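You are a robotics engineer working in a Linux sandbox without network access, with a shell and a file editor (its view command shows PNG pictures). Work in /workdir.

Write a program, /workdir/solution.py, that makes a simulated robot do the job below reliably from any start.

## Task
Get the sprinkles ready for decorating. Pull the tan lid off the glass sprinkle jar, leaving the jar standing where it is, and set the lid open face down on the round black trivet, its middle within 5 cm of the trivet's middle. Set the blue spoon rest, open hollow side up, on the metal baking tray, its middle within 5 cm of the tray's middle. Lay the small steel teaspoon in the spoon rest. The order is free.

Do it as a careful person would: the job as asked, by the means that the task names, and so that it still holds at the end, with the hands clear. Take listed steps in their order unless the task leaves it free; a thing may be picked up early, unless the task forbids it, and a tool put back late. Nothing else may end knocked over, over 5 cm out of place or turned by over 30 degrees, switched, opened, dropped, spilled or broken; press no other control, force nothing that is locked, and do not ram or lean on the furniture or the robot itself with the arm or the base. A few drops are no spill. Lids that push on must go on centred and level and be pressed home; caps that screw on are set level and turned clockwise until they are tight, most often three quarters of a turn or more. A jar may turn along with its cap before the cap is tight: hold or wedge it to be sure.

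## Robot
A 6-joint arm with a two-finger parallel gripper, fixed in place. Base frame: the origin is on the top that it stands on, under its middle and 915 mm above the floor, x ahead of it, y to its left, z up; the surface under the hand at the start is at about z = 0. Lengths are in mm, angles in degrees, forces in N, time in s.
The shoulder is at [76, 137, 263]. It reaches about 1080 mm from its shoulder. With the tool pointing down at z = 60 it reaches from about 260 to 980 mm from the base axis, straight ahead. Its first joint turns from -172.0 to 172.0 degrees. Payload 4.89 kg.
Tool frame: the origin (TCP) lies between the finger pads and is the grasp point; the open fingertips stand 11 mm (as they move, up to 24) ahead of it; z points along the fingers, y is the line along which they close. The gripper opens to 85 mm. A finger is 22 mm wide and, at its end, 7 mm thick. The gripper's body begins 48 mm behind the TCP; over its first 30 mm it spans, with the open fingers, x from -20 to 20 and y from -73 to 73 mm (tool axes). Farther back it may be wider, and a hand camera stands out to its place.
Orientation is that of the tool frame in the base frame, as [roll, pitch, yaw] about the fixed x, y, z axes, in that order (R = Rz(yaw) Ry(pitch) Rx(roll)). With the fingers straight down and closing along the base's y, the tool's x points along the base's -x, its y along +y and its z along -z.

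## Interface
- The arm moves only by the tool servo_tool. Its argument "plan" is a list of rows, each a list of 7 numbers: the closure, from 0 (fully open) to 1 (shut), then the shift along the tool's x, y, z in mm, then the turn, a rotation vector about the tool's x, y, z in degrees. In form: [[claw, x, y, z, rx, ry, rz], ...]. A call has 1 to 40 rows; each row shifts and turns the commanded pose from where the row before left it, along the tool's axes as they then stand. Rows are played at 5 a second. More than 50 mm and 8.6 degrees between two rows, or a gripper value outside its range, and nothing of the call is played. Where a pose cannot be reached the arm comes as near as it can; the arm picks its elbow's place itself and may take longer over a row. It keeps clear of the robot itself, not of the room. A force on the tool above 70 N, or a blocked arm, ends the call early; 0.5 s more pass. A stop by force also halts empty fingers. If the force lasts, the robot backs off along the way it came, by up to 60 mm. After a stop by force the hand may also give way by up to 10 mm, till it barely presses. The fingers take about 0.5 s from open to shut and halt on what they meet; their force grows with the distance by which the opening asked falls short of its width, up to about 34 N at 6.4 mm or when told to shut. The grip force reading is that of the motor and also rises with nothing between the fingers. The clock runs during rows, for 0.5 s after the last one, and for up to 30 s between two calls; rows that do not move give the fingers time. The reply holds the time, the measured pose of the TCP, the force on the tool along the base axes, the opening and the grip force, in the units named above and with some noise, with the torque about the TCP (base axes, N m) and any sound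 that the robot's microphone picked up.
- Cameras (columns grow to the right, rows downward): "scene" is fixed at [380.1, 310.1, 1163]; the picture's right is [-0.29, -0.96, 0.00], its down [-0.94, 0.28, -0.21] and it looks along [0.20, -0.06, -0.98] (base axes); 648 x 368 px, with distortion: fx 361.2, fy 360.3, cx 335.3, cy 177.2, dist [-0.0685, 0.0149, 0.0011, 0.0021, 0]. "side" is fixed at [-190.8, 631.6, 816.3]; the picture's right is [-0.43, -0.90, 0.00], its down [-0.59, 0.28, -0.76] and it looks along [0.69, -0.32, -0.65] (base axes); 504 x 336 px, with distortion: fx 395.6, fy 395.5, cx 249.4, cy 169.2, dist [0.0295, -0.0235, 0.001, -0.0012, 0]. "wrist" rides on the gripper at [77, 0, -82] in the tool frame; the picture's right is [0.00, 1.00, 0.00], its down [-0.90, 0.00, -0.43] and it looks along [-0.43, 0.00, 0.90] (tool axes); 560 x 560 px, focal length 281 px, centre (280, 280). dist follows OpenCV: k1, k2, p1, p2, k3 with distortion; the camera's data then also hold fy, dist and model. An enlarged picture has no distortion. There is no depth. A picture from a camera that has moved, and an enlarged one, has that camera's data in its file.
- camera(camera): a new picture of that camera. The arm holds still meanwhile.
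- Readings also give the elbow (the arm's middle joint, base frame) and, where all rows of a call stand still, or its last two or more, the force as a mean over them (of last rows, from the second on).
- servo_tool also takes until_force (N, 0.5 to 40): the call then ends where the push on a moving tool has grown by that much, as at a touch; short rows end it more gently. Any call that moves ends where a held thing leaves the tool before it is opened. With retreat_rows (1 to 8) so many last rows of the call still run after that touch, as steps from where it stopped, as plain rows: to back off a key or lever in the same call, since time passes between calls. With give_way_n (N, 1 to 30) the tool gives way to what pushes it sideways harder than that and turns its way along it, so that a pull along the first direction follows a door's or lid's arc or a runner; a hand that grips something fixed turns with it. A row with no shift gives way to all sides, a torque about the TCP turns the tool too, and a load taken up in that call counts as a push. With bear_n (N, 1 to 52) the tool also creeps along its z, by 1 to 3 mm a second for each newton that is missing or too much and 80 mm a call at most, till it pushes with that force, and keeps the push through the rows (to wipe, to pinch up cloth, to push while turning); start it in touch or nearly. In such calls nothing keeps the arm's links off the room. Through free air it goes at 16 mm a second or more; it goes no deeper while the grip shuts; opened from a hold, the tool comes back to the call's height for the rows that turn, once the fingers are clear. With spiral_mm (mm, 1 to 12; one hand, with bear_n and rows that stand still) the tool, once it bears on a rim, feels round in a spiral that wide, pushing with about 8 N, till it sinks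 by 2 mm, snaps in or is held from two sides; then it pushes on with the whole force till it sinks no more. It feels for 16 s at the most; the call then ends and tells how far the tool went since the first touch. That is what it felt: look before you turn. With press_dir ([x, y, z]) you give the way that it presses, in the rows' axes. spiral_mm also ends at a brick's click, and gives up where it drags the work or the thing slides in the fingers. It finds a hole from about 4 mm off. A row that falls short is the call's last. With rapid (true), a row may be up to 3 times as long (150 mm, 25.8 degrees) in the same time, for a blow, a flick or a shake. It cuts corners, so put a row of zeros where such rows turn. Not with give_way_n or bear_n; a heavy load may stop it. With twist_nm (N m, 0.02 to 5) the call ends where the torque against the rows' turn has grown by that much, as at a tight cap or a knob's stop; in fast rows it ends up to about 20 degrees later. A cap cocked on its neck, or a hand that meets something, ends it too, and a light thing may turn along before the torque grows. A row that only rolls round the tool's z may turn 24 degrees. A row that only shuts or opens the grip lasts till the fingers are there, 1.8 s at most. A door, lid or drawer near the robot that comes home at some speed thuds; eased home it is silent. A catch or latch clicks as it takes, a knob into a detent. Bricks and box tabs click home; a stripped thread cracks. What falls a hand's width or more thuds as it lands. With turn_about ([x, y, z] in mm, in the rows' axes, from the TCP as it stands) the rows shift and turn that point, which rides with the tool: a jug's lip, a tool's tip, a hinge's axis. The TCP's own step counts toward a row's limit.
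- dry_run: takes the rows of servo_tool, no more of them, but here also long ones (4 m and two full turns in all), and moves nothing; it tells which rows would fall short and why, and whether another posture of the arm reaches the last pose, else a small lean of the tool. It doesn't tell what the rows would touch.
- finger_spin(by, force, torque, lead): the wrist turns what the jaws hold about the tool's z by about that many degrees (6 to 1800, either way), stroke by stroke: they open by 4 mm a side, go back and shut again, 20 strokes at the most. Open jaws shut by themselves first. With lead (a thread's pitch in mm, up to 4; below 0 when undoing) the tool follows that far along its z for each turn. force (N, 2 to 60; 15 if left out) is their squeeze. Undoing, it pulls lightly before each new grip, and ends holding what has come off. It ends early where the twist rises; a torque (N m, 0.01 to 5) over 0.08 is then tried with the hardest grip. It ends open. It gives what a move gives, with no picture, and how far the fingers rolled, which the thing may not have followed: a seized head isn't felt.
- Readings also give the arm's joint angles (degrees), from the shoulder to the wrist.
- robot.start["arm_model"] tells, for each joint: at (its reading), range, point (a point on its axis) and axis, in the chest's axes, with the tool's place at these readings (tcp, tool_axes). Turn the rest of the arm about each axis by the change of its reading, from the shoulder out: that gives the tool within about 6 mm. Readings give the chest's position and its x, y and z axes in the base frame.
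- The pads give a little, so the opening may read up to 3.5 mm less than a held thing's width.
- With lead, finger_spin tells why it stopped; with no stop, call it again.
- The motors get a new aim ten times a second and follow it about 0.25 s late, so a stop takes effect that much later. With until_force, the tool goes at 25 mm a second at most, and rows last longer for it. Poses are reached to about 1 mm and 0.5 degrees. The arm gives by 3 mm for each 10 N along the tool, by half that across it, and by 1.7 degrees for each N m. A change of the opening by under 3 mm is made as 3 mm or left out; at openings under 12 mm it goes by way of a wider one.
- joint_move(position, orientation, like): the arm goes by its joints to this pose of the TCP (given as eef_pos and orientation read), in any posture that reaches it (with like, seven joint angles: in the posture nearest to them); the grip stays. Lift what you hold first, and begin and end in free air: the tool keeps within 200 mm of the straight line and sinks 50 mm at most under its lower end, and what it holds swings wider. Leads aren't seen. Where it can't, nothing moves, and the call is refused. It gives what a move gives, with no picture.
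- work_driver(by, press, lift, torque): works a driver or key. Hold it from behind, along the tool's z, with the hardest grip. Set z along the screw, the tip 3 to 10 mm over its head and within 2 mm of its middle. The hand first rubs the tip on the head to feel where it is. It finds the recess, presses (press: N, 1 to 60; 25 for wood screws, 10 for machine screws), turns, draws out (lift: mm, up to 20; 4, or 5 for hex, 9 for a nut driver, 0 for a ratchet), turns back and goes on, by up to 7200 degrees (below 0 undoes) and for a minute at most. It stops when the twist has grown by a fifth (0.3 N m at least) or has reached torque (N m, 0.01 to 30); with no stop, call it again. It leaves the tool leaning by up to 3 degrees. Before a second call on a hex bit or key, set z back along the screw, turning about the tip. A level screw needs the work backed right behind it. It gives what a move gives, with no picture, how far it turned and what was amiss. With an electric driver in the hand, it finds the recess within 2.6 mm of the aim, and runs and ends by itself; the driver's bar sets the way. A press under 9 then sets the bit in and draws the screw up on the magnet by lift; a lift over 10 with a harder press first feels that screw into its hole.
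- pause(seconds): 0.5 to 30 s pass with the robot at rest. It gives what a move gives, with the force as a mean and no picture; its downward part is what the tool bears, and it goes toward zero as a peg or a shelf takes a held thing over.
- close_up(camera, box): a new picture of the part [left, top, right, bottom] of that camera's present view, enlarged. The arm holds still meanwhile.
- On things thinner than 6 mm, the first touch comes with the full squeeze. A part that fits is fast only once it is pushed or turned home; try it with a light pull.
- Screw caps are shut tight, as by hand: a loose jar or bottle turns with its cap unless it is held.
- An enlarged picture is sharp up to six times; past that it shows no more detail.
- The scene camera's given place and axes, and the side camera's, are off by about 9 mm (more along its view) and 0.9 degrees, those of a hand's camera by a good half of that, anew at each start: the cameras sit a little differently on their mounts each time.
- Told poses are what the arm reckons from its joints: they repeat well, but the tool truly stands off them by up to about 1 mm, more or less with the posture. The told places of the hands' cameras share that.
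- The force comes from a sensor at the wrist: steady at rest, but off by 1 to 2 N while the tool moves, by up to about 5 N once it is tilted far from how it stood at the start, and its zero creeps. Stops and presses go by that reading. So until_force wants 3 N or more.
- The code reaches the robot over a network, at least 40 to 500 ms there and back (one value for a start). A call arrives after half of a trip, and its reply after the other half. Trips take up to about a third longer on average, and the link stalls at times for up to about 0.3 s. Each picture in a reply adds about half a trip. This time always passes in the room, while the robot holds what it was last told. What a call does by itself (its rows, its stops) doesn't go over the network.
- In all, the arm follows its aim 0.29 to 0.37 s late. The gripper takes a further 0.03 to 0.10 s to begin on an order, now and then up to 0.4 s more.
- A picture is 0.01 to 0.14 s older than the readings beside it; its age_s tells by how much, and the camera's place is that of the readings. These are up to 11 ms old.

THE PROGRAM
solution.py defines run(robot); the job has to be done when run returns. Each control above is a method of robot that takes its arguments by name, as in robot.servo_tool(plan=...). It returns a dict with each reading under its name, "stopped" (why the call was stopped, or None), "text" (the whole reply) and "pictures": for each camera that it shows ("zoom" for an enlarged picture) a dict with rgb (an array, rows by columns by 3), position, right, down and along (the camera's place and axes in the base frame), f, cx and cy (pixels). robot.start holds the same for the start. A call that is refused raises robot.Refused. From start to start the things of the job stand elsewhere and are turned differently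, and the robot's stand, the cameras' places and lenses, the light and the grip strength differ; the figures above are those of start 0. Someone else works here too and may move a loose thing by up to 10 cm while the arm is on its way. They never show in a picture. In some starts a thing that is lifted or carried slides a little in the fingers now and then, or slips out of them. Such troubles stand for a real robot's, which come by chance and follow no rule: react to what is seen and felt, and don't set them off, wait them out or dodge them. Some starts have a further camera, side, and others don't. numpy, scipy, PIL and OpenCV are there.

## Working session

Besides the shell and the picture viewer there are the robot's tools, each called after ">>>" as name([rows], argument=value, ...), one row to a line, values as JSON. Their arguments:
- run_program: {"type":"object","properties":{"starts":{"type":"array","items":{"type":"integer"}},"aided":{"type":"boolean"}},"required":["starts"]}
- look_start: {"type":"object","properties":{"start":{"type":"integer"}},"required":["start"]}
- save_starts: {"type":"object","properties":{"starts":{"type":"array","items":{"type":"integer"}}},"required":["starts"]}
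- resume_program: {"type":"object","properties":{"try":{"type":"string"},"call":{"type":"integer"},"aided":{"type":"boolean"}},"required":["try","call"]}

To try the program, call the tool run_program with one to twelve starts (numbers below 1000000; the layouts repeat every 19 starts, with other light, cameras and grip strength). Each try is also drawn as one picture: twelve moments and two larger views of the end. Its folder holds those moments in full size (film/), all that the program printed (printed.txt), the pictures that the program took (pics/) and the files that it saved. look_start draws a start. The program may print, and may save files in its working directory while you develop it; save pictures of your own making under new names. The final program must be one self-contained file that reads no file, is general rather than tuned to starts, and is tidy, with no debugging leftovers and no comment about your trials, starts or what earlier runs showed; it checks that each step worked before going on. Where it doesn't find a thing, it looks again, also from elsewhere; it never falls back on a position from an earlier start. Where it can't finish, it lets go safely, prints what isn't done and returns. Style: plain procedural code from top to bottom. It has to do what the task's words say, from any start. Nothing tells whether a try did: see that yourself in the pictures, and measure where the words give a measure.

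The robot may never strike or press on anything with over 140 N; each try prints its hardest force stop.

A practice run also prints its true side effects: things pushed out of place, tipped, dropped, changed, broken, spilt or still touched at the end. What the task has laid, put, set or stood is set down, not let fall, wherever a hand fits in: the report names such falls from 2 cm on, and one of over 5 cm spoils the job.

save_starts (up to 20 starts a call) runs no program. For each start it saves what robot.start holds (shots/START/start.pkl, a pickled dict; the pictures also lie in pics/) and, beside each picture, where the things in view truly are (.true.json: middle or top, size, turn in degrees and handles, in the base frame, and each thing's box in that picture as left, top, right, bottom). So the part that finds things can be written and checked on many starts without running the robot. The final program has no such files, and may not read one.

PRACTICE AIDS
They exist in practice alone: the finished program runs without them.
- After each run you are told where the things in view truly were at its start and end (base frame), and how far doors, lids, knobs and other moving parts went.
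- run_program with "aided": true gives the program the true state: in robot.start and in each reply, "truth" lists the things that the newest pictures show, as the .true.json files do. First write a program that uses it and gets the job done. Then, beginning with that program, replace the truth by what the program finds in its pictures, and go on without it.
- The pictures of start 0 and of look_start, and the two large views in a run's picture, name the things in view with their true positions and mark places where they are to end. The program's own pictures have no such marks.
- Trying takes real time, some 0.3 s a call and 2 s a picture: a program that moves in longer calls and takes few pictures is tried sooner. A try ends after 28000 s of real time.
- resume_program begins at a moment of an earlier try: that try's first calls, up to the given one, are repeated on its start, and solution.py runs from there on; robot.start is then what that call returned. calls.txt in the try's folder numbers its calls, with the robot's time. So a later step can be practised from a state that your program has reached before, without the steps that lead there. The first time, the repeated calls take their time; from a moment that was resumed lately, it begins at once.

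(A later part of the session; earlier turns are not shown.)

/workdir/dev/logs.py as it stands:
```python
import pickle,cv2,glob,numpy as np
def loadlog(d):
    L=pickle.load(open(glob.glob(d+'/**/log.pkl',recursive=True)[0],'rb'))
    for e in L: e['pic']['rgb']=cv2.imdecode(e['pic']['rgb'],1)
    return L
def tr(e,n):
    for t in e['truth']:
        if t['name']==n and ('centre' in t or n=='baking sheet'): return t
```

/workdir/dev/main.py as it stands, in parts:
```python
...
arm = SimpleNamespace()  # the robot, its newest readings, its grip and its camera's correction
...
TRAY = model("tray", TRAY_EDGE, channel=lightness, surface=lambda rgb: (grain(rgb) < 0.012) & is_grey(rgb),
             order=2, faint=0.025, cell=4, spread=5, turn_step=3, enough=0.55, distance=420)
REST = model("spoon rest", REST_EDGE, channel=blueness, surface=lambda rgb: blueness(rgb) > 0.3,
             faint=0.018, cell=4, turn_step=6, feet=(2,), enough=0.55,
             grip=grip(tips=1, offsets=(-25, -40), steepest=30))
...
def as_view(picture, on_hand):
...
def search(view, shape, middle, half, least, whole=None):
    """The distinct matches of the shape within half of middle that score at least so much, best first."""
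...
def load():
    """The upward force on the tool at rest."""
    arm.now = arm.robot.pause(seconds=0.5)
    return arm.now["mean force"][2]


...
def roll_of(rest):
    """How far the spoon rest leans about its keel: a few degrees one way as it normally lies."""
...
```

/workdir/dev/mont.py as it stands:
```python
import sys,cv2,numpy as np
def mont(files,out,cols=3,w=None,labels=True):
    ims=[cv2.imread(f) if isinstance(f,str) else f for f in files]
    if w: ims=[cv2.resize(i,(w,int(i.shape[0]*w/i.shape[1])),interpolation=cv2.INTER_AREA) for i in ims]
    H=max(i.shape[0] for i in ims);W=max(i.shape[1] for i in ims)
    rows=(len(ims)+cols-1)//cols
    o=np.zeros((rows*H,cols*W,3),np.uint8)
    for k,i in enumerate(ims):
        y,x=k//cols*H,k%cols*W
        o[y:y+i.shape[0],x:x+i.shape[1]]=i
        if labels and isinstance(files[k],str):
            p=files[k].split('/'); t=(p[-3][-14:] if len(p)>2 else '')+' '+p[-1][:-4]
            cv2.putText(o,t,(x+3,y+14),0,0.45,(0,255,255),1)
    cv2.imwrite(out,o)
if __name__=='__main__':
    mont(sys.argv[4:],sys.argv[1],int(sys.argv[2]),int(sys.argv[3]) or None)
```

>>> run_program(starts=[380,381,382,383,384,385,386,387,388,389,390,391], aided=false)

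```text
start 380: the program ran to its end; ended at 277 s after 203 calls; force stops 0; side effects: none; picture: runs/041_start380/film.png
truly, at the start (base frame, mm): sprinkle jar middle [739.0, 558.0, 47.0], turned 115.0 degrees; lid middle [739.0, 558.0, 97.0], turned 115.0 degrees; trivet top [216.0, 250.0, 18.0], turned -88.0 degrees; spoon rest middle [797.0, -76.0, 14.0], turned -63.0 degrees; baking sheet top [653.0, 315.0, 4.0], turned -176.0 degrees; teaspoon middle [630.0, 650.0, 7.0], turned -180.0 degrees; pretzel bag middle [164.0, 508.0, 49.0]; plain pretzel middle [197.0, 494.0, 39.0], turned -165.0 degrees; plain pretzel middle [204.0, 501.0, 35.0], turned 68.0 degrees; plain pretzel middle [128.0, 480.0, 37.0], turned -67.0 degrees; plain pretzel middle [165.0, 495.0, 32.0], turned -102.0 degrees; plain pretzel middle [213.0, 501.0, 31.0], turned -178.0 degrees; plain pretzel middle [203.0, 548.0, 40.0], turned -66.0 degrees; plain pretzel middle [126.0, 496.0, 32.0], turned 133.0 degrees; plain pretzel middle [170.0, 506.0, 26.0], turned -68.0 degrees; plain pretzel middle [199.0, 547.0, 34.0], turned -115.0 degrees
truly, at the end (base frame, mm): sprinkle jar middle [739.0, 557.0, 47.0], turned 116.0 degrees; lid middle [214.0, 250.0, 31.0], turned -124.0 degrees; trivet top [216.0, 250.0, 18.0], turned -88.0 degrees; spoon rest middle [648.0, 320.0, 18.0], turned -177.0 degrees; baking sheet top [653.0, 315.0, 4.0], turned -176.0 degrees; teaspoon middle [634.0, 321.0, 22.0], turned -178.0 degrees; baking tray middle [653.0, 315.0, 9.0], turned -176.0 degrees; wafer bowl middle [510.0, 550.0, 34.0], turned -180.0 degrees
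the lid has not come off
Done.

start 381: the program ran to its end; ended at 214 s after 248 calls; force stops 0; side effects: none; picture: runs/041_start381/film.png
truly, at the start (base frame, mm): sprinkle jar middle [720.0, 57.0, 47.0], turned -87.0 degrees; lid middle [720.0, 57.0, 97.0], turned -87.0 degrees; trivet top [129.0, 234.0, 18.0], turned 102.0 degrees; spoon rest middle [330.0, -287.0, 14.0], turned 101.0 degrees; baking sheet top [440.0, -11.0, 4.0], turned 135.0 degrees; teaspoon middle [759.0, 128.0, 7.0], turned -45.0 degrees; wafer bowl middle [608.0, 240.0, 34.0], turned 135.0 degrees; plain pretzel middle [390.0, 456.0, 40.0], turned -111.0 degrees; plain pretzel middle [363.0, 416.0, 31.0], turned 137.0 degrees; plain pretzel middle [357.0, 422.0, 35.0], turned 23.0 degrees; plain pretzel middle [347.0, 422.0, 39.0], turned 150.0 degrees; plain pretzel middle [386.0, 458.0, 34.0], turned -160.0 degrees; plain pretzel middle [372.0, 425.0, 23.0], turned -107.0 degrees; plain pretzel middle [385.0, 447.0, 28.0], turned 65.0 degrees; pretzel bag middle [334.0, 456.0, 49.0]; plain pretzel middle [365.0, 416.0, 18.0], turned -8.0 degrees
truly, at the end (base frame, mm): sprinkle jar middle [720.0, 62.0, 47.0], turned -87.0 degrees; lid middle [129.0, 234.0, 31.0], turned -22.0 degrees; trivet top [129.0, 234.0, 18.0], turned 102.0 degrees; spoon rest middle [439.0, -4.0, 18.0], turned 134.0 degrees; baking sheet top [440.0, -11.0, 4.0], turned 135.0 degrees; teaspoon middle [442.0, 9.0, 21.0], turned 117.0 degrees; baking tray middle [440.0, -11.0, 9.0], turned 135.0 degrees; wafer bowl middle [608.0, 240.0, 34.0], turned 135.0 degrees
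Done.

start 382: the program ran to its end; ended at 230 s after 163 calls; force stops 0; side effects: none; picture: runs/041_start382/film.png
truly, at the start (base frame, mm): sprinkle jar middle [827.0, -89.0, 47.0], turned -167.0 degrees; lid middle [827.0, -89.0, 97.0], turned -167.0 degrees; trivet top [260.0, -86.0, 18.0], turned 128.0 degrees; spoon rest middle [507.0, -555.0, 14.0], turned -72.0 degrees; baking sheet top [640.0, -251.0, 4.0], turned 137.0 degrees; teaspoon middle [905.0, 14.0, 7.0], turned 135.0 degrees; baking tray middle [640.0, -251.0, 9.0], turned 137.0 degrees; wafer bowl middle [750.0, 28.0, 34.0], turned 135.0 degrees; trivet middle [260.0, -86.0, 9.0], turned 128.0 degrees; plain pretzel middle [489.0, 210.0, 39.0], turned 150.0 degrees; plain pretzel middle [505.0, 204.0, 31.0], turned 137.0 degrees
truly, at the end (base frame, mm): sprinkle jar middle [826.0, -83.0, 47.0], turned -168.0 degrees; lid middle [258.0, -85.0, 31.0], turned 148.0 degrees; trivet top [260.0, -86.0, 18.0], turned 128.0 degrees; spoon rest middle [642.0, -246.0, 18.0], turned -44.0 degrees; baking sheet top [640.0, -251.0, 4.0], turned 137.0 degrees; teaspoon middle [650.0, -258.0, 22.0], turned -45.0 degrees; baking tray middle [640.0, -251.0, 9.0], turned 137.0 degrees; wafer bowl middle [750.0, 28.0, 34.0], turned 135.0 degrees
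Done.

start 383: the program ran to its end; ended at 235 s after 160 calls; force stops 0; side effects: none; picture: runs/041_start383/film.png
truly, at the start (base frame, mm): sprinkle jar middle [882.0, -150.0, 47.0], turned -104.0 degrees; lid middle [882.0, -150.0, 97.0], turned -104.0 degrees; trivet top [416.0, 29.0, 18.0], turned 27.0 degrees; spoon rest middle [505.0, -600.0, 14.0], turned -6.0 degrees; baking sheet top [643.0, -308.0, 4.0], turned -60.0 degrees; teaspoon middle [905.0, 14.0, 7.0], turned 135.0 degrees; baking tray middle [643.0, -308.0, 9.0], turned -60.0 degrees
truly, at the end (base frame, mm): sprinkle jar middle [878.0, -151.0, 47.0], turned -104.0 degrees; lid middle [416.0, 30.0, 31.0], turned -105.0 degrees; trivet top [416.0, 29.0, 18.0], turned 27.0 degrees; spoon rest middle [643.0, -304.0, 18.0], turned 118.0 degrees; baking sheet top [643.0, -308.0, 4.0], turned -60.0 degrees; teaspoon middle [639.0, -291.0, 22.0], turned 118.0 degrees; baking tray middle [643.0, -308.0, 9.0], turned -60.0 degrees; wafer bowl middle [750.0, 28.0, 34.0], turned 135.0 degrees
Done.

start 384: the program ran to its end; ended at 297 s after 238 calls; force stops 0; side effects: none; picture: runs/041_start384/film.png
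truly, at the start (base frame, mm): sprinkle jar middle [766.0, 105.0, 47.0], turned -123.0 degrees; lid middle [766.0, 105.0, 97.0], turned -123.0 degrees; trivet top [12.0, 316.0, 19.0], turned -13.0 degrees; spoon rest middle [324.0, -322.0, 14.0], turned -118.0 degrees; baking sheet top [365.0, 66.0, 4.0], turned 123.0 degrees; teaspoon middle [588.0, 427.0, 7.0], turned -39.0 degrees; baking tray middle [365.0, 66.0, 9.0], turned 123.0 degrees
truly, at the end (base frame, mm): sprinkle jar middle [763.0, 110.0, 47.0], turned -122.0 degrees; lid middle [13.0, 316.0, 32.0], turned -47.0 degrees; trivet top [12.0, 316.0, 19.0], turned -13.0 degrees; spoon rest middle [366.0, 68.0, 18.0], turned 123.0 degrees; baking sheet top [365.0, 66.0, 4.0], turned 123.0 degrees; teaspoon middle [361.0, 81.0, 22.0], turned 128.0 degrees; baking tray middle [365.0, 66.0, 9.0], turned 123.0 degrees; wafer bowl middle [537.0, 311.0, 34.0], turned 135.0 degrees
Done.

start 385: the program ran to its end; ended at 231 s after 203 calls; force stops 0; side effects: none; picture: runs/041_start385/film.png
truly, at the start (base frame, mm): sprinkle jar middle [921.0, -165.0, 47.0], turned 18.0 degrees; lid middle [921.0, -165.0, 97.0], turned 18.0 degrees; trivet top [249.0, -16.0, 18.0], turned -44.0 degrees; spoon rest middle [287.0, -334.0, 14.0], turned -176.0 degrees; baking sheet top [677.0, -346.0, 4.0], turned 136.0 degrees; teaspoon middle [905.0, 14.0, 7.0], turned 135.0 degrees; plain pretzel middle [489.0, 210.0, 39.0], turned 150.0 degrees; plain pretzel middle [498.0, 210.0, 35.0], turned 23.0 degrees; plain pretzel middle [505.0, 204.0, 31.0], turned 137.0 degrees; trivet middle [249.0, -16.0, 9.0], turned -44.0 degrees; pretzel bag middle [475.0, 244.0, 49.0];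 plain pretzel middle [506.0, 204.0, 18.0], turned -8.0 degrees; plain pretzel middle [513.0, 213.0, 23.0], turned -107.0 degrees; wafer bowl middle [750.0, 28.0, 34.0], turned 135.0 degrees; plain pretzel middle [504.0, 201.0, 9.0], turned 155.0 degrees; plain pretzel middle [467.0, 233.0, 32.0], turned -147.0 degrees
truly, at the end (base frame, mm): sprinkle jar middle [925.0, -165.0, 47.0], turned 18.0 degrees; lid middle [246.0, -17.0, 31.0], turned -90.0 degrees; trivet top [249.0, -16.0, 18.0], turned -44.0 degrees; spoon rest middle [682.0, -348.0, 18.0], turned 135.0 degrees; baking sheet top [677.0, -346.0, 4.0], turned 136.0 degrees; teaspoon middle [673.0, -339.0, 22.0], turned 134.0 degrees; baking tray middle [677.0, -346.0, 9.0], turned 136.0 degrees; wafer bowl middle [750.0, 28.0, 34.0], turned 135.0 degrees
a move was stopped: stopped in row 7: the held thing left the tool; the commanded pose is now the measured one
Done.

start 386: the program ran to its end; ended at 190 s after 158 calls; force stops 0; side effects: none; picture: runs/041_start386/film.png
truly, at the start (base frame, mm): sprinkle jar middle [744.0, 547.0, 47.0], turned 21.0 degrees; lid middle [744.0, 547.0, 97.0], turned 21.0 degrees; trivet top [285.0, 168.0, 18.0], turned -155.0 degrees; spoon rest middle [639.0, -78.0, 14.0], turned 137.0 degrees; baking sheet top [630.0, 275.0, 4.0], turned -178.0 degrees; teaspoon middle [630.0, 650.0, 7.0], turned -180.0 degrees; pretzel bag middle [164.0, 508.0, 49.0]; plain pretzel middle [197.0, 494.0, 39.0], turned -165.0 degrees; plain pretzel middle [204.0, 501.0, 35.0], turned 68.0 degrees; plain pretzel middle [203.0, 548.0, 40.0], turned -66.0 degrees; plain pretzel middle [213.0, 501.0, 31.0], turned -178.0 degrees; plain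 pretzel middle [199.0, 547.0, 34.0], turned -115.0 degrees; plain pretzel middle [165.0, 495.0, 32.0], turned -102.0 degrees; plain pretzel middle [206.0, 539.0, 28.0], turned 110.0 degrees; plain pretzel middle [213.0, 513.0, 23.0], turned -62.0 degrees; plain pretzel middle [170.0, 506.0, 26.0], turned -68.0 degrees
truly, at the end (base frame, mm): sprinkle jar middle [740.0, 542.0, 47.0], turned 21.0 degrees; lid middle [286.0, 167.0, 31.0], turned -84.0 degrees; trivet top [285.0, 168.0, 18.0], turned -155.0 degrees; spoon rest middle [624.0, 270.0, 18.0], turned -177.0 degrees; baking sheet top [630.0, 275.0, 4.0], turned -178.0 degrees; teaspoon middle [611.0, 268.0, 23.0], turned -179.0 degrees; baking tray middle [630.0, 275.0, 9.0], turned -178.0 degrees; wafer bowl middle [510.0, 550.0, 34.0], turned -180.0 degrees; trivet middle [285.0, 168.0, 9.0], turned -155.0 degrees
Done.

start 387: the program ran to its end; ended at 532 s after 306 calls; force stops 0; side effects: none; picture: runs/041_start387/film.png
truly, at the start (base frame, mm): sprinkle jar middle [491.0, -379.0, 47.0], turned -65.0 degrees; lid middle [491.0, -379.0, 97.0], turned -65.0 degrees; trivet top [537.0, 272.0, 18.0], turned -49.0 degrees; spoon rest middle [231.0, 214.0, 14.0], turned -51.0 degrees; baking sheet top [315.0, -145.0, 4.0], turned 47.0 degrees; teaspoon middle [580.0, -410.0, 7.0], turned 45.0 degrees; tongs middle [544.0, -608.0, 15.0], turned 138.0 degrees; dipping fork middle [654.0, -548.0, 6.0], turned 129.0 degrees
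truly, at the end (base frame, mm): sprinkle jar middle [492.0, -375.0, 47.0], turned -65.0 degrees; lid middle [536.0, 270.0, 31.0], turned 10.0 degrees; trivet top [537.0, 272.0, 18.0], turned -50.0 degrees; spoon rest middle [322.0, -139.0, 18.0], turned -135.0 degrees; baking sheet top [315.0, -145.0, 4.0], turned 47.0 degrees; teaspoon middle [310.0, -141.0, 21.0], turned -135.0 degrees; baking tray middle [315.0, -145.0, 9.0], turned 47.0 degrees; wafer bowl middle [594.0, -255.0, 34.0], turned 45.0 degrees
there is no way to carry the teaspoon
Done.

start 388: the program ran to its end; ended at 213 s after 166 calls; force stops 0; side effects: none; picture: runs/041_start388/film.png
truly, at the start (base frame, mm): sprinkle jar middle [909.0, -114.0, 47.0], turned 91.0 degrees; lid middle [909.0, -114.0, 97.0], turned 91.0 degrees; trivet top [263.0, -31.0, 18.0], turned -41.0 degrees; spoon rest middle [412.0, -327.0, 14.0], turned 125.0 degrees; baking sheet top [675.0, -216.0, 4.0], turned 137.0 degrees; teaspoon middle [940.0, 49.0, 7.0], turned 135.0 degrees; baking tray middle [675.0, -216.0, 9.0], turned 137.0 degrees; wafer bowl middle [785.0, 64.0, 34.0], turned 135.0 degrees
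truly, at the end (base frame, mm): sprinkle jar middle [903.0, -113.0, 47.0], turned 91.0 degrees; lid middle [259.0, -30.0, 31.0], turned 1.0 degrees; trivet top [263.0, -31.0, 18.0], turned -41.0 degrees; spoon rest middle [675.0, -208.0, 18.0], turned 136.0 degrees; baking sheet top [675.0, -216.0, 4.0], turned 137.0 degrees; teaspoon middle [667.0, -198.0, 22.0], turned 135.0 degrees; baking tray middle [675.0, -216.0, 9.0], turned 137.0 degrees; wafer bowl middle [785.0, 64.0, 34.0], turned 135.0 degrees
Done.

start 389: the program ran to its end; ended at 229 s after 161 calls; force stops 0; side effects: none; picture: runs/041_start389/film.png
truly, at the start (base frame, mm): sprinkle jar middle [931.0, -94.0, 47.0], turned 103.0 degrees; lid middle [931.0, -94.0, 97.0], turned 103.0 degrees; trivet top [335.0, 139.0, 19.0], turned -52.0 degrees; spoon rest middle [293.0, -262.0, 14.0], turned -128.0 degrees; baking sheet top [742.0, -309.0, 4.0], turned -129.0 degrees; teaspoon middle [940.0, 49.0, 7.0], turned 135.0 degrees; trivet middle [335.0, 139.0, 10.0], turned -52.0 degrees; plain pretzel middle [524.0, 246.0, 39.0], turned 150.0 degrees; plain pretzel middle [540.0, 239.0, 31.0], turned 137.0 degrees; plain pretzel middle [534.0, 245.0, 35.0], turned 23.0 degrees; plain pretzel middle [541.0, 239.0, 18.0], turned -8.0 degrees; pretzel bag middle [510.0, 279.0, 49.0]; plain pretzel middle [549.0, 248.0, 23.0], turned -107.0 degrees; plain pretzel middle [539.0, 236.0, 9.0], turned 155.0 degrees; plain pretzel middle [503.0, 269.0, 32.0], turned -147.0 degrees; plain pretzel middle [517.0, 253.0, 12.0], turned -92.0 degrees
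truly, at the end (base frame, mm): sprinkle jar middle [931.0, -96.0, 47.0], turned 102.0 degrees; lid middle [334.0, 139.0, 32.0], turned 117.0 degrees; trivet top [335.0, 139.0, 19.0], turned -52.0 degrees; spoon rest middle [745.0, -305.0, 18.0], turned -130.0 degrees; baking sheet top [742.0, -309.0, 4.0], turned -129.0 degrees; teaspoon middle [735.0, -314.0, 22.0], turned -130.0 degrees; baking tray middle [742.0, -309.0, 9.0], turned -129.0 degrees; wafer bowl middle [785.0, 64.0, 34.0], turned 135.0 degrees
Done.

start 390: the program ran to its end; ended at 374 s after 224 calls; force stops 0; side effects: none; picture: runs/041_start390/film.png
truly, at the start (base frame, mm): sprinkle jar middle [935.0, -112.0, 47.0], turned -8.0 degrees; lid middle [935.0, -112.0, 97.0], turned -8.0 degrees; trivet top [249.0, 124.0, 19.0], turned -80.0 degrees; spoon rest middle [400.0, -355.0, 14.0], turned -118.0 degrees; baking sheet top [640.0, -180.0, 4.0], turned 137.0 degrees; teaspoon middle [843.0, 185.0, 7.0], turned 124.0 degrees; baking tray middle [640.0, -180.0, 9.0], turned 137.0 degrees
truly, at the end (base frame, mm): sprinkle jar middle [933.0, -109.0, 47.0], turned -8.0 degrees; lid middle [245.0, 123.0, 32.0], turned -97.0 degrees; trivet top [249.0, 124.0, 19.0], turned -80.0 degrees; spoon rest middle [637.0, -170.0, 18.0], turned 136.0 degrees; baking sheet top [640.0, -180.0, 4.0], turned 137.0 degrees; teaspoon middle [628.0, -159.0, 22.0], turned 135.0 degrees; baking tray middle [640.0, -180.0, 9.0], turned 137.0 degrees; wafer bowl middle [750.0, 99.0, 34.0], turned 135.0 degrees
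the lid has not come off
Done.

start 391: the program ran to its end; ended at 202 s after 162 calls; force stops 0; side effects: none; picture: runs/041_start391/film.png
truly, at the start (base frame, mm): sprinkle jar middle [933.0, -127.0, 47.0], turned -30.0 degrees; lid middle [933.0, -127.0, 97.0], turned -30.0 degrees; trivet top [292.0, -111.0, 18.0], turned -112.0 degrees; spoon rest middle [413.0, -457.0, 14.0], turned -173.0 degrees; baking sheet top [640.0, -251.0, 4.0], turned 137.0 degrees; teaspoon middle [868.0, 88.0, 7.0], turned 130.0 degrees; plain pretzel middle [489.0, 210.0, 39.0], turned 150.0 degrees; plain pretzel middle [498.0, 210.0, 35.0], turned 23.0 degrees; plain pretzel middle [505.0, 204.0, 31.0], turned 137.0 degrees; pretzel bag middle [475.0, 244.0, 49.0]; plain pretzel middle [531.0, 244.0, 40.0], turned -111.0 degrees; plain pretzel middle [513.0, 213.0, 23.0], turned -107.0 degrees; plain pretzel middle [506.0, 204.0, 18.0], turned -8.0 degrees; plain pretzel middle [528.0, 246.0, 34.0], turned -160.0 degrees; plain pretzel middle [527.0, 235.0, 28.0], turned 65.0 degrees; plain pretzel middle [467.0, 233.0, 32.0], turned -147.0 degrees
truly, at the end (base frame, mm): sprinkle jar middle [930.0, -128.0, 47.0], turned -30.0 degrees; lid middle [292.0, -111.0, 31.0], turned -135.0 degrees; trivet top [292.0, -111.0, 18.0], turned -112.0 degrees; spoon rest middle [639.0, -243.0, 18.0], turned 136.0 degrees; baking sheet top [640.0, -251.0, 4.0], turned 137.0 degrees; teaspoon middle [631.0, -233.0, 22.0], turned 137.0 degrees; baking tray middle [640.0, -251.0, 9.0], turned 137.0 degrees; wafer bowl middle [750.0, 28.0, 34.0], turned 135.0 degrees; trivet middle [292.0, -111.0, 9.0], turned -112.0 degrees
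Done.
```

View /workdir/runs/041_start387/film.png

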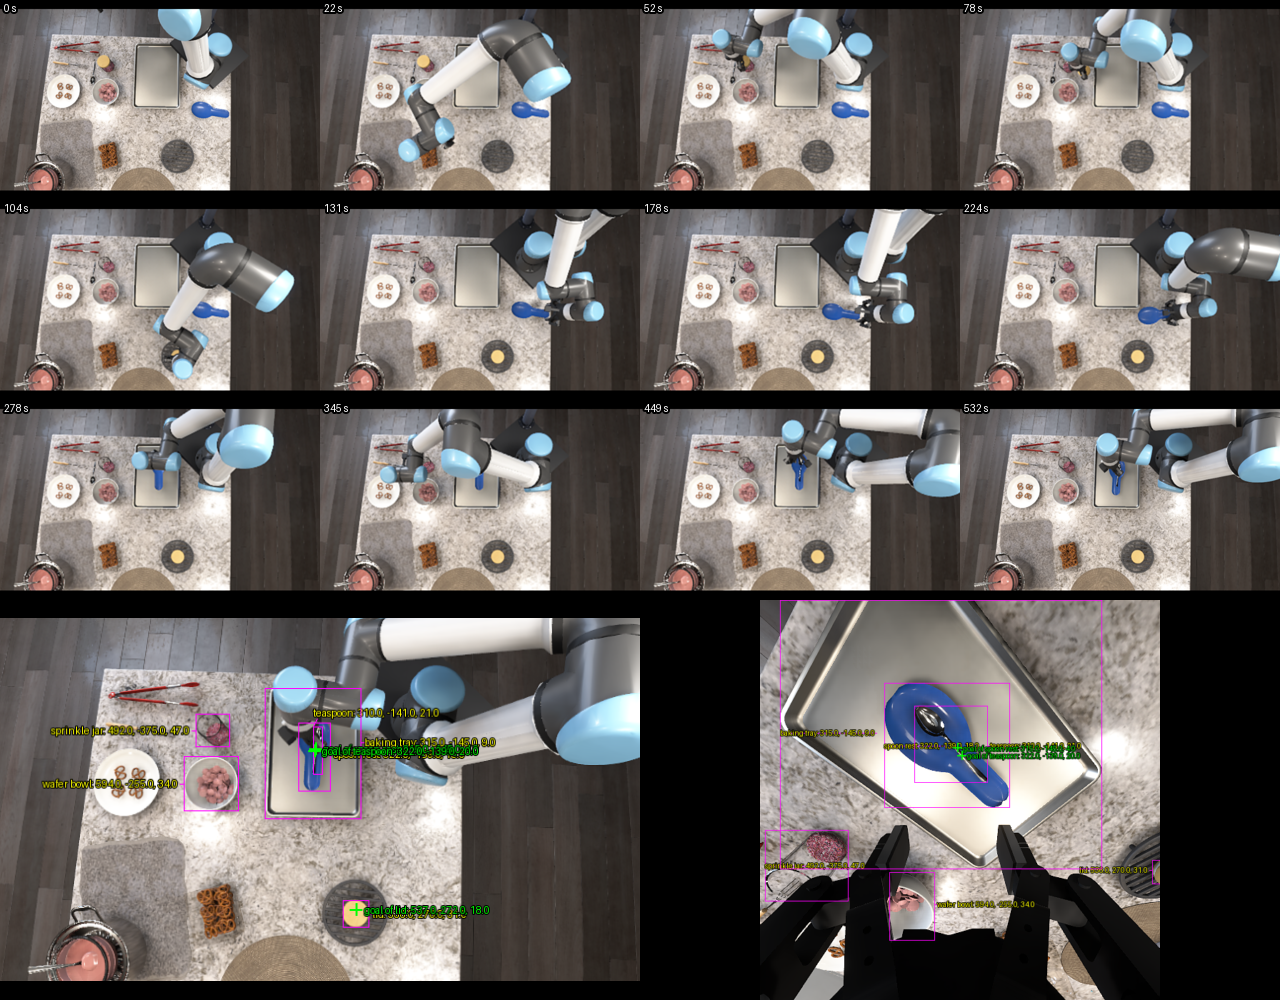

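View /workdir/runs/041_start385/film.png

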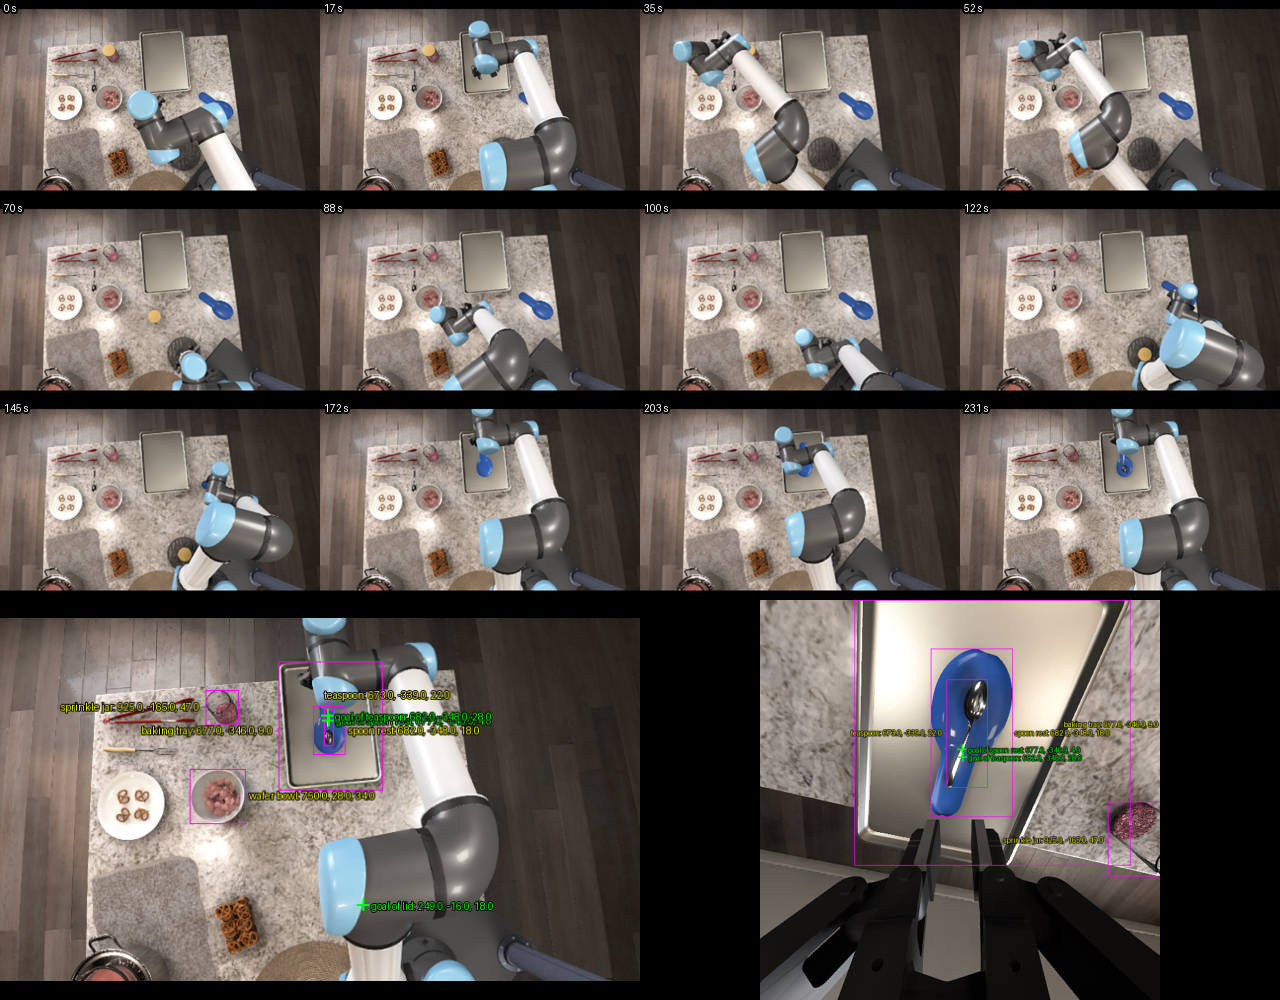

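```bash
cd /workdir; ls runs/041_start387; wc -l runs/041_start387/calls.txt; cut -c1-150 runs/041_start387/calls.txt | awk '{k=$0; print}' | sed -n 100,306p | cut -c1-110 | awk '!/dry_run/{print} /dry_run/{n++} END{print n" dry runs"}' | head -150
```

```text
calls.txt
film
film.png
pics
printed.txt
solution.py
306 runs/041_start387/calls.txt
100 182.2 s servo_tool
101 186.8 s servo_tool
102 189.8 s servo_tool
103 190.3 s camera
104 193.2 s servo_tool
106 195.2 s servo_tool
107 196.5 s servo_tool
108 197.0 s camera
110 200.5 s servo_tool
111 201.9 s servo_tool
112 202.4 s camera
113 204.4 s servo_tool
114 209.1 s servo_tool
115 212.4 s servo_tool
116 213.1 s camera
117 214.9 s pause
118 217.0 s servo_tool
119 217.6 s camera
121 220.5 s servo_tool
122 221.1 s camera
123 224.0 s servo_tool
124 224.5 s camera
125 227.5 s servo_tool
126 228.1 s camera
127 230.9 s servo_tool
128 231.6 s camera
129 234.6 s servo_tool
130 235.2 s camera
131 237.6 s servo_tool
132 238.2 s camera
134 240.8 s servo_tool
135 241.4 s camera
136 243.3 s servo_tool
137 243.8 s camera
138 246.8 s servo_tool
139 249.2 s servo_tool
140 250.8 s servo_tool
141 252.7 s servo_tool
142 254.2 s servo_tool
144 258.1 s servo_tool
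145 258.6 s camera
147 261.8 s servo_tool
148 262.4 s camera
149 263.4 s camera
151 266.6 s servo_tool
152 268.3 s servo_tool
153 273.7 s servo_tool
154 276.7 s servo_tool
155 278.5 s servo_tool
156 280.4 s servo_tool
158 283.9 s servo_tool
159 284.5 s camera
161 287.8 s servo_tool
162 288.3 s camera
163 289.3 s camera
165 292.6 s servo_tool
166 294.3 s servo_tool
167 299.7 s servo_tool
168 302.8 s servo_tool
169 304.6 s servo_tool
170 306.1 s servo_tool
172 309.4 s servo_tool
173 310.0 s camera
175 313.4 s servo_tool
176 314.0 s camera
177 315.0 s camera
179 317.1 s servo_tool
180 317.7 s camera
181 318.8 s camera
183 323.4 s servo_tool
184 324.0 s camera
185 326.3 s close_up
187 331.2 s servo_tool
188 332.7 s servo_tool
189 333.4 s camera
190 335.2 s close_up
191 337.6 s servo_tool
192 342.1 s servo_tool
193 345.2 s servo_tool
194 345.8 s camera
195 348.0 s pause
196 349.6 s servo_tool
202 353.9 s servo_tool
203 355.4 s servo_tool
204 357.3 s servo_tool
205 358.9 s servo_tool
207 363.0 s servo_tool
208 363.5 s camera
209 364.5 s camera
211 369.7 s servo_tool
212 370.2 s camera
213 372.7 s close_up
215 376.8 s servo_tool
216 378.3 s servo_tool
217 378.8 s camera
218 380.7 s close_up
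219 383.1 s servo_tool
220 387.8 s servo_tool
221 390.6 s servo_tool
222 391.1 s camera
223 393.3 s pause
224 394.8 s servo_tool
226 397.6 s servo_tool
227 400.5 s servo_tool
228 403.5 s servo_tool
229 406.1 s servo_tool
230 408.6 s servo_tool
231 411.1 s servo_tool
232 412.9 s servo_tool
233 413.4 s camera
234 415.6 s servo_tool
235 418.7 s servo_tool
236 420.2 s servo_tool
237 421.9 s servo_tool
238 423.4 s servo_tool
240 426.4 s servo_tool
241 426.9 s camera
242 427.9 s camera
243 429.5 s close_up
245 435.7 s servo_tool
246 436.2 s camera
248 438.5 s servo_tool
249 439.1 s camera
251 445.0 s servo_tool
252 445.6 s camera
254 449.2 s servo_tool
255 449.8 s camera
257 456.2 s servo_tool
258 458.0 s servo_tool
259 458.5 s camera
260 460.4 s servo_tool
261 465.0 s servo_tool
262 468.0 s servo_tool
263 468.5 s camera
264 470.4 s pause
265 472.5 s servo_tool
266 473.2 s camera
268 476.1 s servo_tool
269 476.6 s camera
270 478.6 s servo_tool
271 479.1 s camera
272 482.2 s servo_tool
273 484.8 s servo_tool
274 486.5 s servo_tool
275 488.5 s servo_tool
276 490.0 s servo_tool
278 493.6 s servo_tool
279 494.1 s camera
281 497.8 s servo_tool
282 498.3 s camera
```

```bash
cd /workdir; ls runs/041_start387/pics | grep -v json | tr '\n' ' '; cat dev/pics.py; cat runs/041_start387/pics/$(ls runs/041_start387/pics | grep json | tail -1)
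```

```text
000_scene.png 000_side.png 000_wrist.png 004_wrist.png 009_wrist.png 013_wrist.png 017_wrist.png 021_wrist.png 026_wrist.png 031_wrist.png 035_wrist.png 050_wrist.png 053_wrist.png 055_wrist.png 058_wrist.png 060_wrist.png 063_wrist.png 065_wrist.png 075_wrist.png 079_wrist.png 083_wrist.png 086_wrist.png 091_wrist.png 097_wrist.png 100_wrist.png 104_wrist.png 106_wrist.png 117_wrist.png 120_wrist.png 125_wrist.png 130_wrist.png 135_wrist.png 140_wrist.png 145_wrist.png 148_wrist.png 151_wrist.png 154_wrist.png 156_wrist.png 158_wrist.png 160_wrist.png 163_wrist.png 166_wrist.png 168_wrist.png 177_wrist.png 180_wrist.png 181_wrist.png 193_wrist.png 196_wrist.png 197_wrist.png 208_wrist.png 212_wrist.png 213_wrist.png 216_wrist.png 217_wrist.png 220_wrist.png 221_zoom.png 226_wrist.png 227_zoom.png 232_wrist.png 246_wrist.png 248_wrist.png 251_wrist.png 252_zoom.png 256_wrist.png 257_zoom.png 262_wrist.png 274_wrist.png 283_wrist.png 284_wrist.png 285_zoom.png 288_wrist.png 291_wrist.png 294_wrist.png 298_wrist.png 302_wrist.png 306_wrist.png 309_wrist.png 313_wrist.png 315_wrist.png 323_wrist.png 326_wrist.png 328_wrist.png 331_wrist.png 332_wrist.png 333_zoom.png 336_wrist.png 339_wrist.png 342_wrist.png 345_wrist.png 347_wrist.png 350_wrist.png 351_wrist.png 352_zoom.png import sys; sys.path.insert(0,'dev')
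from logs import *
from mont import mont
L=loadlog('runs/'+sys.argv[1]); ims=[]
for t in sys.argv[4:]:
    im=L[int(t)]['pic']['rgb'][...,::-1].copy(); cv2.putText(im,t,(5,25),0,0.8,(0,255,255),2); ims.append(im)
mont(ims,'/tmp/a.png',int(sys.argv[2]),int(sys.argv[3]))
{"position": [257.2, -141.8, 294.2], "right": [0.0028, 1.0, 0.0027], "down": [0.9012, -0.0037, 0.4334], "along": [0.4334, 0.0012, -0.9012], "f": 815.0, "cx": 307.6, "cy": 502.0, "age_s": 0.038}
```

```bash
cd /workdir; cat > dev/pp.py <<'E'
import sys,cv2,glob; sys.path.insert(0,'dev')
from mont import mont
ims=[]
for t in sys.argv[4:]:
    im=cv2.imread(glob.glob('runs/%s/pics/%03d_*.png'%(sys.argv[1],int(t)))[0]); cv2.putText(im,t,(5,25),0,0.8,(0,255,255),2); ims.append(im)
mont(ims,'/tmp/a.png',int(sys.argv[2]),int(sys.argv[3]))
E
python3 dev/pp.py 041_start387 5 320 86 91 100 104 106 117 120 130 135 145 151 166 168 177 180 193 196 208 212 283 294 298 302 313 326
```

```text
(no output)
```

View /tmp/a.png

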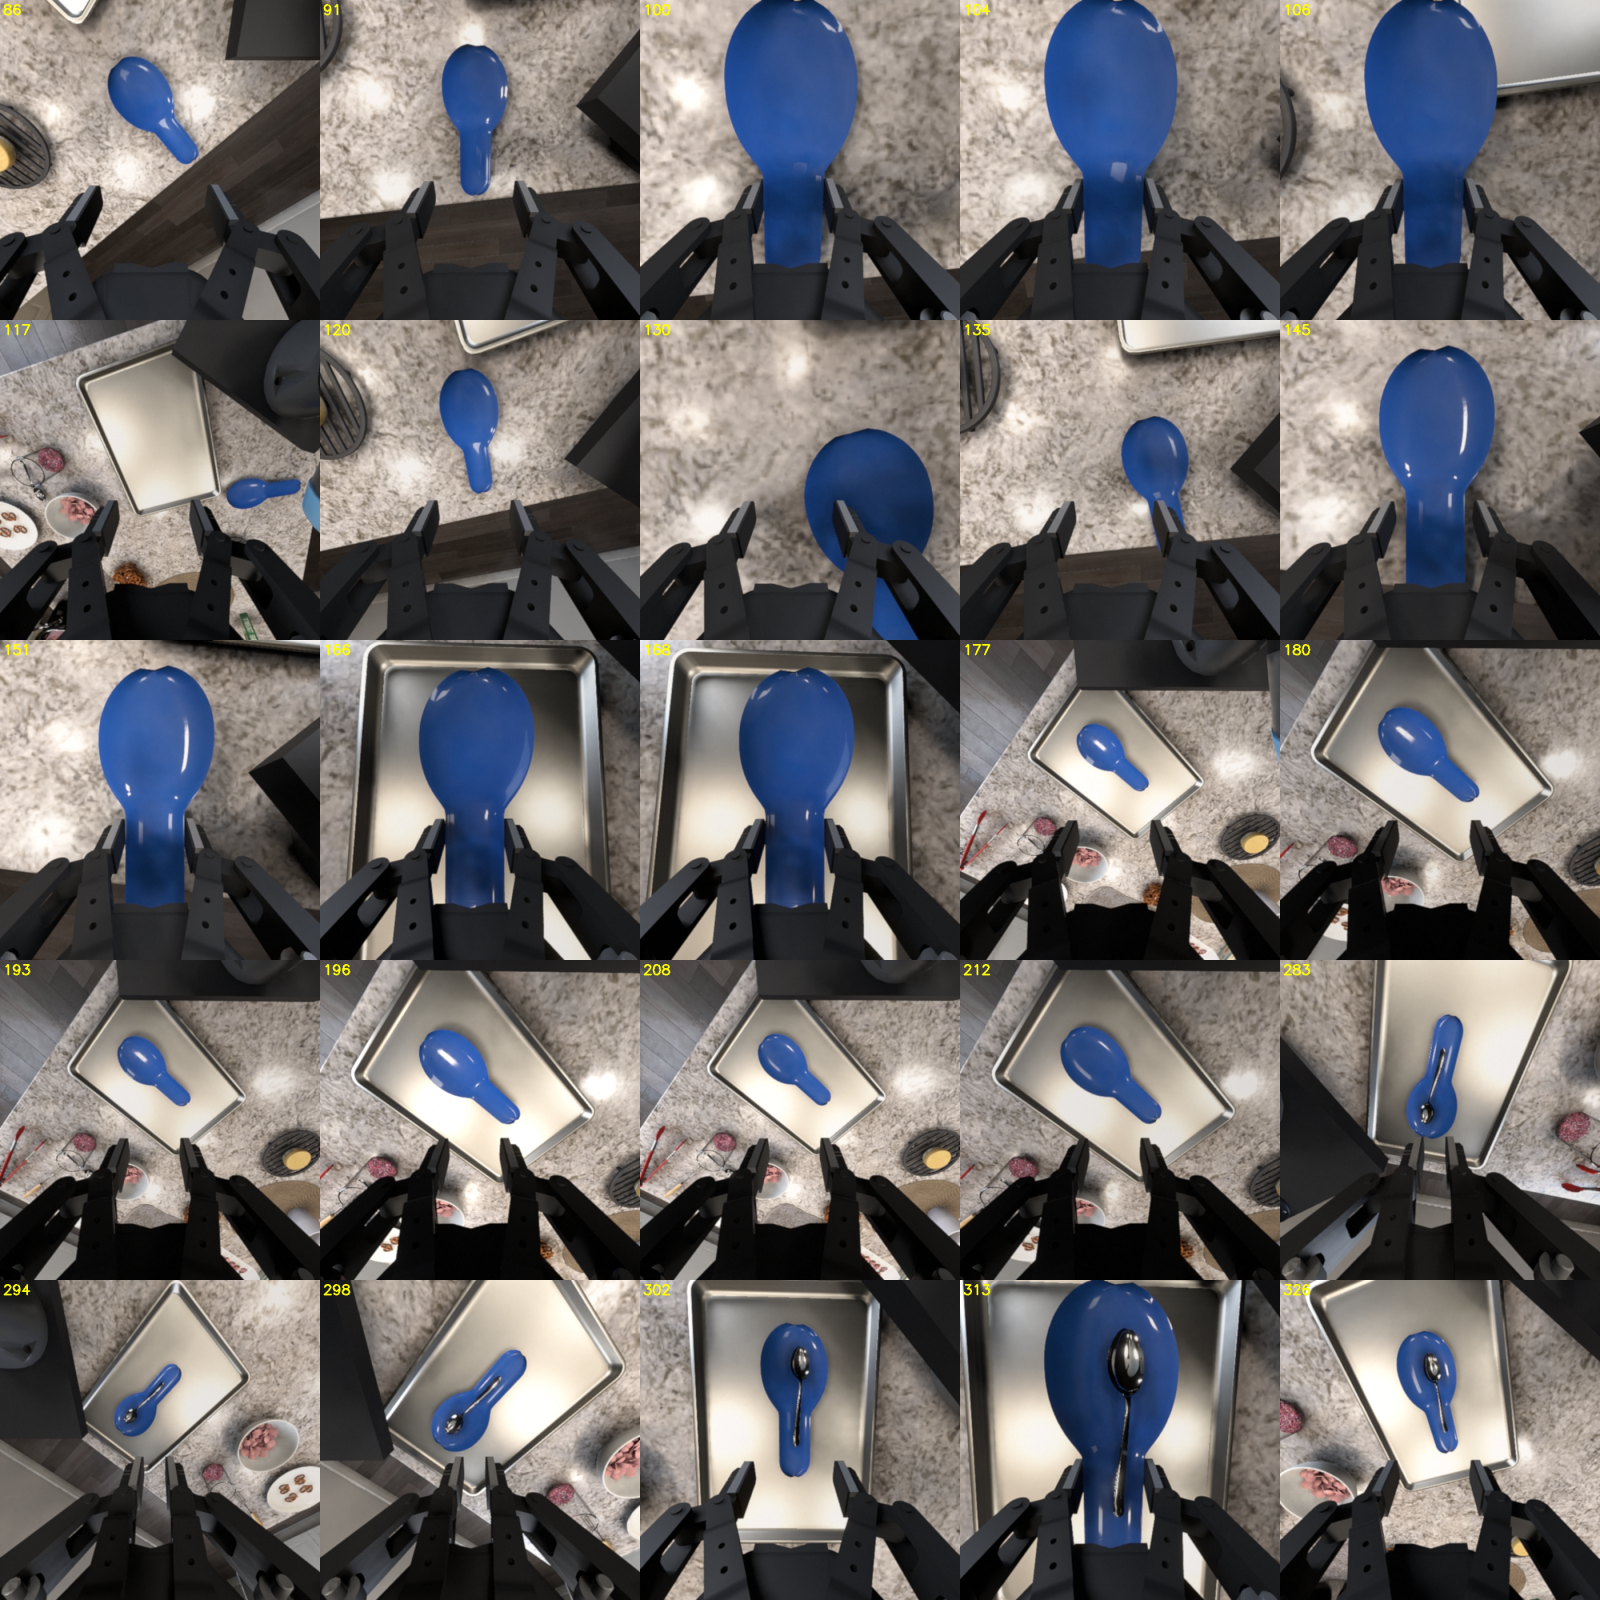

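```bash
cd /workdir; cat > dev/t_re.py <<'E'
import sys,json,glob; sys.path.insert(0,'dev')
import main as M, numpy as np, cv2
from main import *
def view(run,i,w=60):
    p=glob.glob('runs/%s/pics/%03d_*.png'%(run,i))[0]
    d=json.load(open(p[:-3]+'json')); d['rgb']=cv2.imread(p)[...,::-1].copy()
    arm.camera_fix=np.zeros(6); arm.now={'gripper_width':w}
    return as_view(d,'scene' not in p)
def show(ms): return ' | '.join('%s y%.0f s%.2f'%(m.pos.round(0)[:2],m.yaw,m.score) for m in ms)
if __name__=='__main__':
    run='041_start387'
    for i in (83,117,177,193,208,294,323,342):
        v=view(run,i); print(i,'tray',show(search(v,TRAY,np.array([315,-145,0.]),260,0.3)))
    for i in (166,168):
        v=view(run,i); print(i,'tray',show(search(v,TRAY,np.array([315,-145,0.]),130,0.3,0.4)))
    for i in (180,196,212,216,283,298,302,326,345):
        v=view(run,i); ms=search(v,REST,np.array([315,-145,0.]),260,0.5)
        M.hand_view=lambda: v
        print(i,'rest',show(ms[:1]), 'roll %.1f'%roll_of(ms[0]) if ms else '')
E
python3 dev/t_re.py
```

```text
83 tray [ 323. -156.] y46 s0.66 | [ 289. -190.] y45 s0.37
117 tray [ 321. -160.] y47 s0.65 | [ 293. -190.] y45 s0.38
177 tray [ 317. -165.] y47 s0.58 | [ 285. -191.] y45 s0.32
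193 tray [ 318. -163.] y47 s0.52 | [ 289. -192.] y45 s0.38
208 tray [ 318. -163.] y47 s0.53 | [ 287. -191.] y45 s0.37
294 tray [ 312. -146.] y46 s0.68
323 tray [ 323. -160.] y47 s0.69 | [ 293. -189.] y45 s0.33
342 tray [ 318. -164.] y47 s0.61 | [ 288. -191.] y45 s0.37
166 tray [ 313. -155.] y47 s0.71 | [ 246. -128.] y133 s0.40
168 tray [ 310. -154.] y49 s0.52
180 rest [ 294. -160.] y227 s0.65 roll -5.1
196 rest [ 294. -160.] y227 s0.64 roll -5.0
212 rest [ 292. -158.] y227 s0.79 roll 9.3
216 rest [ 292. -158.] y227 s0.79 roll 9.6
283 rest [ 283. -151.] y227 s0.81 roll 5.0
298 rest [ 283. -154.] y227 s0.81 roll 7.6
302 rest [ 292. -158.] y227 s0.55 roll 7.6
326 rest [ 328. -145.] y225 s0.76 roll 8.0
345 rest [ 324. -146.] y225 s0.79 roll 9.0
```

```bash
cd /workdir; for i in 226 232 256 262 274; do echo $i $(cat runs/041_start387/pics/${i}_wrist.json | cut -c1-170); done; python3 dev/pp.py 041_start387 5 320 226 232 256 262 274; cat dev/exp.sh; cat dev/exp_head.py; cat dev/hooks.py
```

```text
226 {"position": [573.6, -416.6, 248.7], "right": [-0.6864, 0.7273, 0.0018], "down": [0.7237, 0.6827, 0.1005], "along": [0.0718, 0.0703, -0.995], "f": 280.9, "cx": 280.0, "cy
232 {"position": [543.6, -446.6, 131.6], "right": [-0.705, 0.7092, 0.003], "down": [0.7057, 0.7013, 0.1008], "along": [0.0695, 0.0732, -0.9949], "f": 280.9, "cx": 280.0, "cy"
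256 {"position": [581.4, -407.5, 248.5], "right": [-0.701, 0.7132, 0.0058], "down": [0.7103, 0.6973, 0.0967], "along": [0.065, 0.0719, -0.9953], "f": 280.9, "cx": 280.0, "cy"
262 {"position": [551.1, -437.0, 130.4], "right": [-0.7071, 0.7072, -0.0027], "down": [0.7037, 0.7038, 0.0971], "along": [0.0706, 0.0668, -0.9953], "f": 280.9, "cx": 280.0, "
274 {"position": [305.3, -135.1, 182.2], "right": [0.7369, -0.676, -0.0015], "down": [-0.6726, -0.7335, 0.0986], "along": [-0.0677, -0.0716, -0.9952], "f": 280.9, "cx": 280.0
#!/bin/sh
# exp.sh file : main + hooks + experiment (defines experiment())
cd /workdir
cat dev/main.py dev/hooks.py dev/exp_head.py "$1" > solution.py
python3 -c "import solution" && rm -rf __pycache__

def truth(name):
    for t in []:
        if "centre" in t: TT[t["name"]] = t
    return TT.get(name)
def tr(name):
    t = truth(name); return f"{t['centre']} y{t['yaw']} t{t.get('tilt')}" if t else None
def real_run(robot):
    if "arm_model" not in robot.start:
        s = pickle.load(open(f"/workdir/shots/{START}/start.pkl", "rb"))
        robot.start = {**s, **robot.start, "arm_model": s["arm_model"], "chest axes": s["chest axes"], "chest position": s["chest position"]}
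    vars(arm).update(robot=robot, now=robot.start, claw=0.0, hold=None, camera_fix=np.zeros(6))
    experiment()


# ======== dev hooks
import pickle, time
LOG, TXT, TT = [], [], {}
def note(*a): TXT.append(f"{arm.now['time_s']:6.1f} " + " ".join(str(x) for x in a))
def r1(v): return np.round(np.array(v, float), 1).tolist()
def fmt(x):
    if isinstance(x, SimpleNamespace) and hasattr(x, "name"): return x.name
    if isinstance(x, SimpleNamespace) and hasattr(x, "pos"): return f"{r1(x.pos)} y{x.yaw:.0f} s{x.score:.2f}"
    if isinstance(x, SimpleNamespace) and hasattr(x, "sunk"): return f"sunk {x.sunk:.1f} tipped {x.tipped:.1f} s{x.score:.2f}"
    if isinstance(x, SimpleNamespace) and hasattr(x, "flip"): return f"hold({x.offset},{x.flip},{x.lean},{x.tips})"
    if isinstance(x, SimpleNamespace): return "view"
    if isinstance(x, np.ndarray): return str(r1(x)) if x.ndim == 1 else "R"
    if isinstance(x, (list, tuple)): return "(" + ", ".join(fmt(y) for y in x[:4]) + ")"
    if callable(x): return "f"
    return str(round(x, 2)) if isinstance(x, float) else str(x)
def trace(name):
    f = globals()[name]
    def g(*a, **k):
        t = time.process_time()
        try: r = f(*a, **k)
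        except Exception as e:
            note(name, fmt(a), "RAISED", repr(e)); raise
        note(name, fmt(a), "->", fmt(r), f"[{time.process_time() - t:.1f}s]"); return r
    globals()[name] = g
for n in "search roll_of rock_back approach take pull_off set_down feel_toward load seat has_slid carry bring locate fit_camera_mount travel lid_step rest_step spoon_step".split(): trace(n)
_plan = plan_carry
def plan_carry(goals):
    t = time.process_time(); goal, way = _plan(goals)
    note("PLAN", len(way), "high", sum(w.pos[2] > CARRY + 10 for w in way), [(*np.round(w.pos).astype(int).tolist(), round(w.yaw)) for w in way[::5]], f"[{time.process_time() - t:.1f}s]"); return goal, way
class Spy:
    def __init__(s, r): s.r = r; s.start = r.start; s.Refused = r.Refused
    def __getattr__(s, n):
        def g(**k):
            s.n = s.__dict__.get('n', 0) + 1
            if s.n > 900: raise RuntimeError('too many calls')
            r = getattr(s.r, n)(**k)
            for t in r.get("truth") or []:
                if "centre" in t: TT[t["name"]] = t
            if n in ("camera", "close_up"):
                for c, p in r["pictures"].items():
                    p = dict(p); p["rgb"] = cv2.imencode(".png", p["rgb"])[1]
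                    LOG.append(dict(tag=str(len(LOG)), cam=k["camera"], pic=p, truth=r.get("truth"), now={a: b for a, b in arm.now.items() if a not in ("pictures", "truth", "arm_model")}, hold=arm.hold and (arm.hold.shape.name, arm.hold.offset, arm.hold.flip, arm.hold.lean, arm.hold.tips), fix=arm.camera_fix))
                    note("PIC", len(LOG) - 1, c)
            elif n == "dry_run":
                if r.get("would fall short"): note("DRY", r["text"][:150])
            else:
                TXT.append(f"{r['time_s']:6.1f}   {n} n{len(k.get('plan', []))} {r['eef_pos']} {r['orientation']} F{r.get('mean force', r['force'])} M{r['wrist_torque']} w{r['gripper_width']} g{r['grasp_force']} {r['stopped'] or ''} {r.get('heard', '')}")
                if r.get("truth") and arm.hold:
                    m = arm.hold.shape.name; keep = arm.now; arm.now = r; hp = held_place(); arm.now = keep
                    if m in TT: TXT.append(f"            T {m} {TT[m]['centre']} t{TT[m].get('tilt')} off {r1(np.array(TT[m]['centre']) - hp.pos - [0, 0, TT[m]['size'][2] / 2])} foot {hp.pos[2]:.0f}" + (f" jar {TT['sprinkle jar']['centre']} t{TT['sprinkle jar']['tilt']}" if m == "lid" and hp.pos[2] > 75 else ""))
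            return r
        return g
real_run = run
def run(robot):
    try: real_run(Spy(robot))
    finally:
        pickle.dump(LOG, open("log.pkl", "wb")); open("trace.txt", "w").write("\n".join(TXT) + "\n")
```

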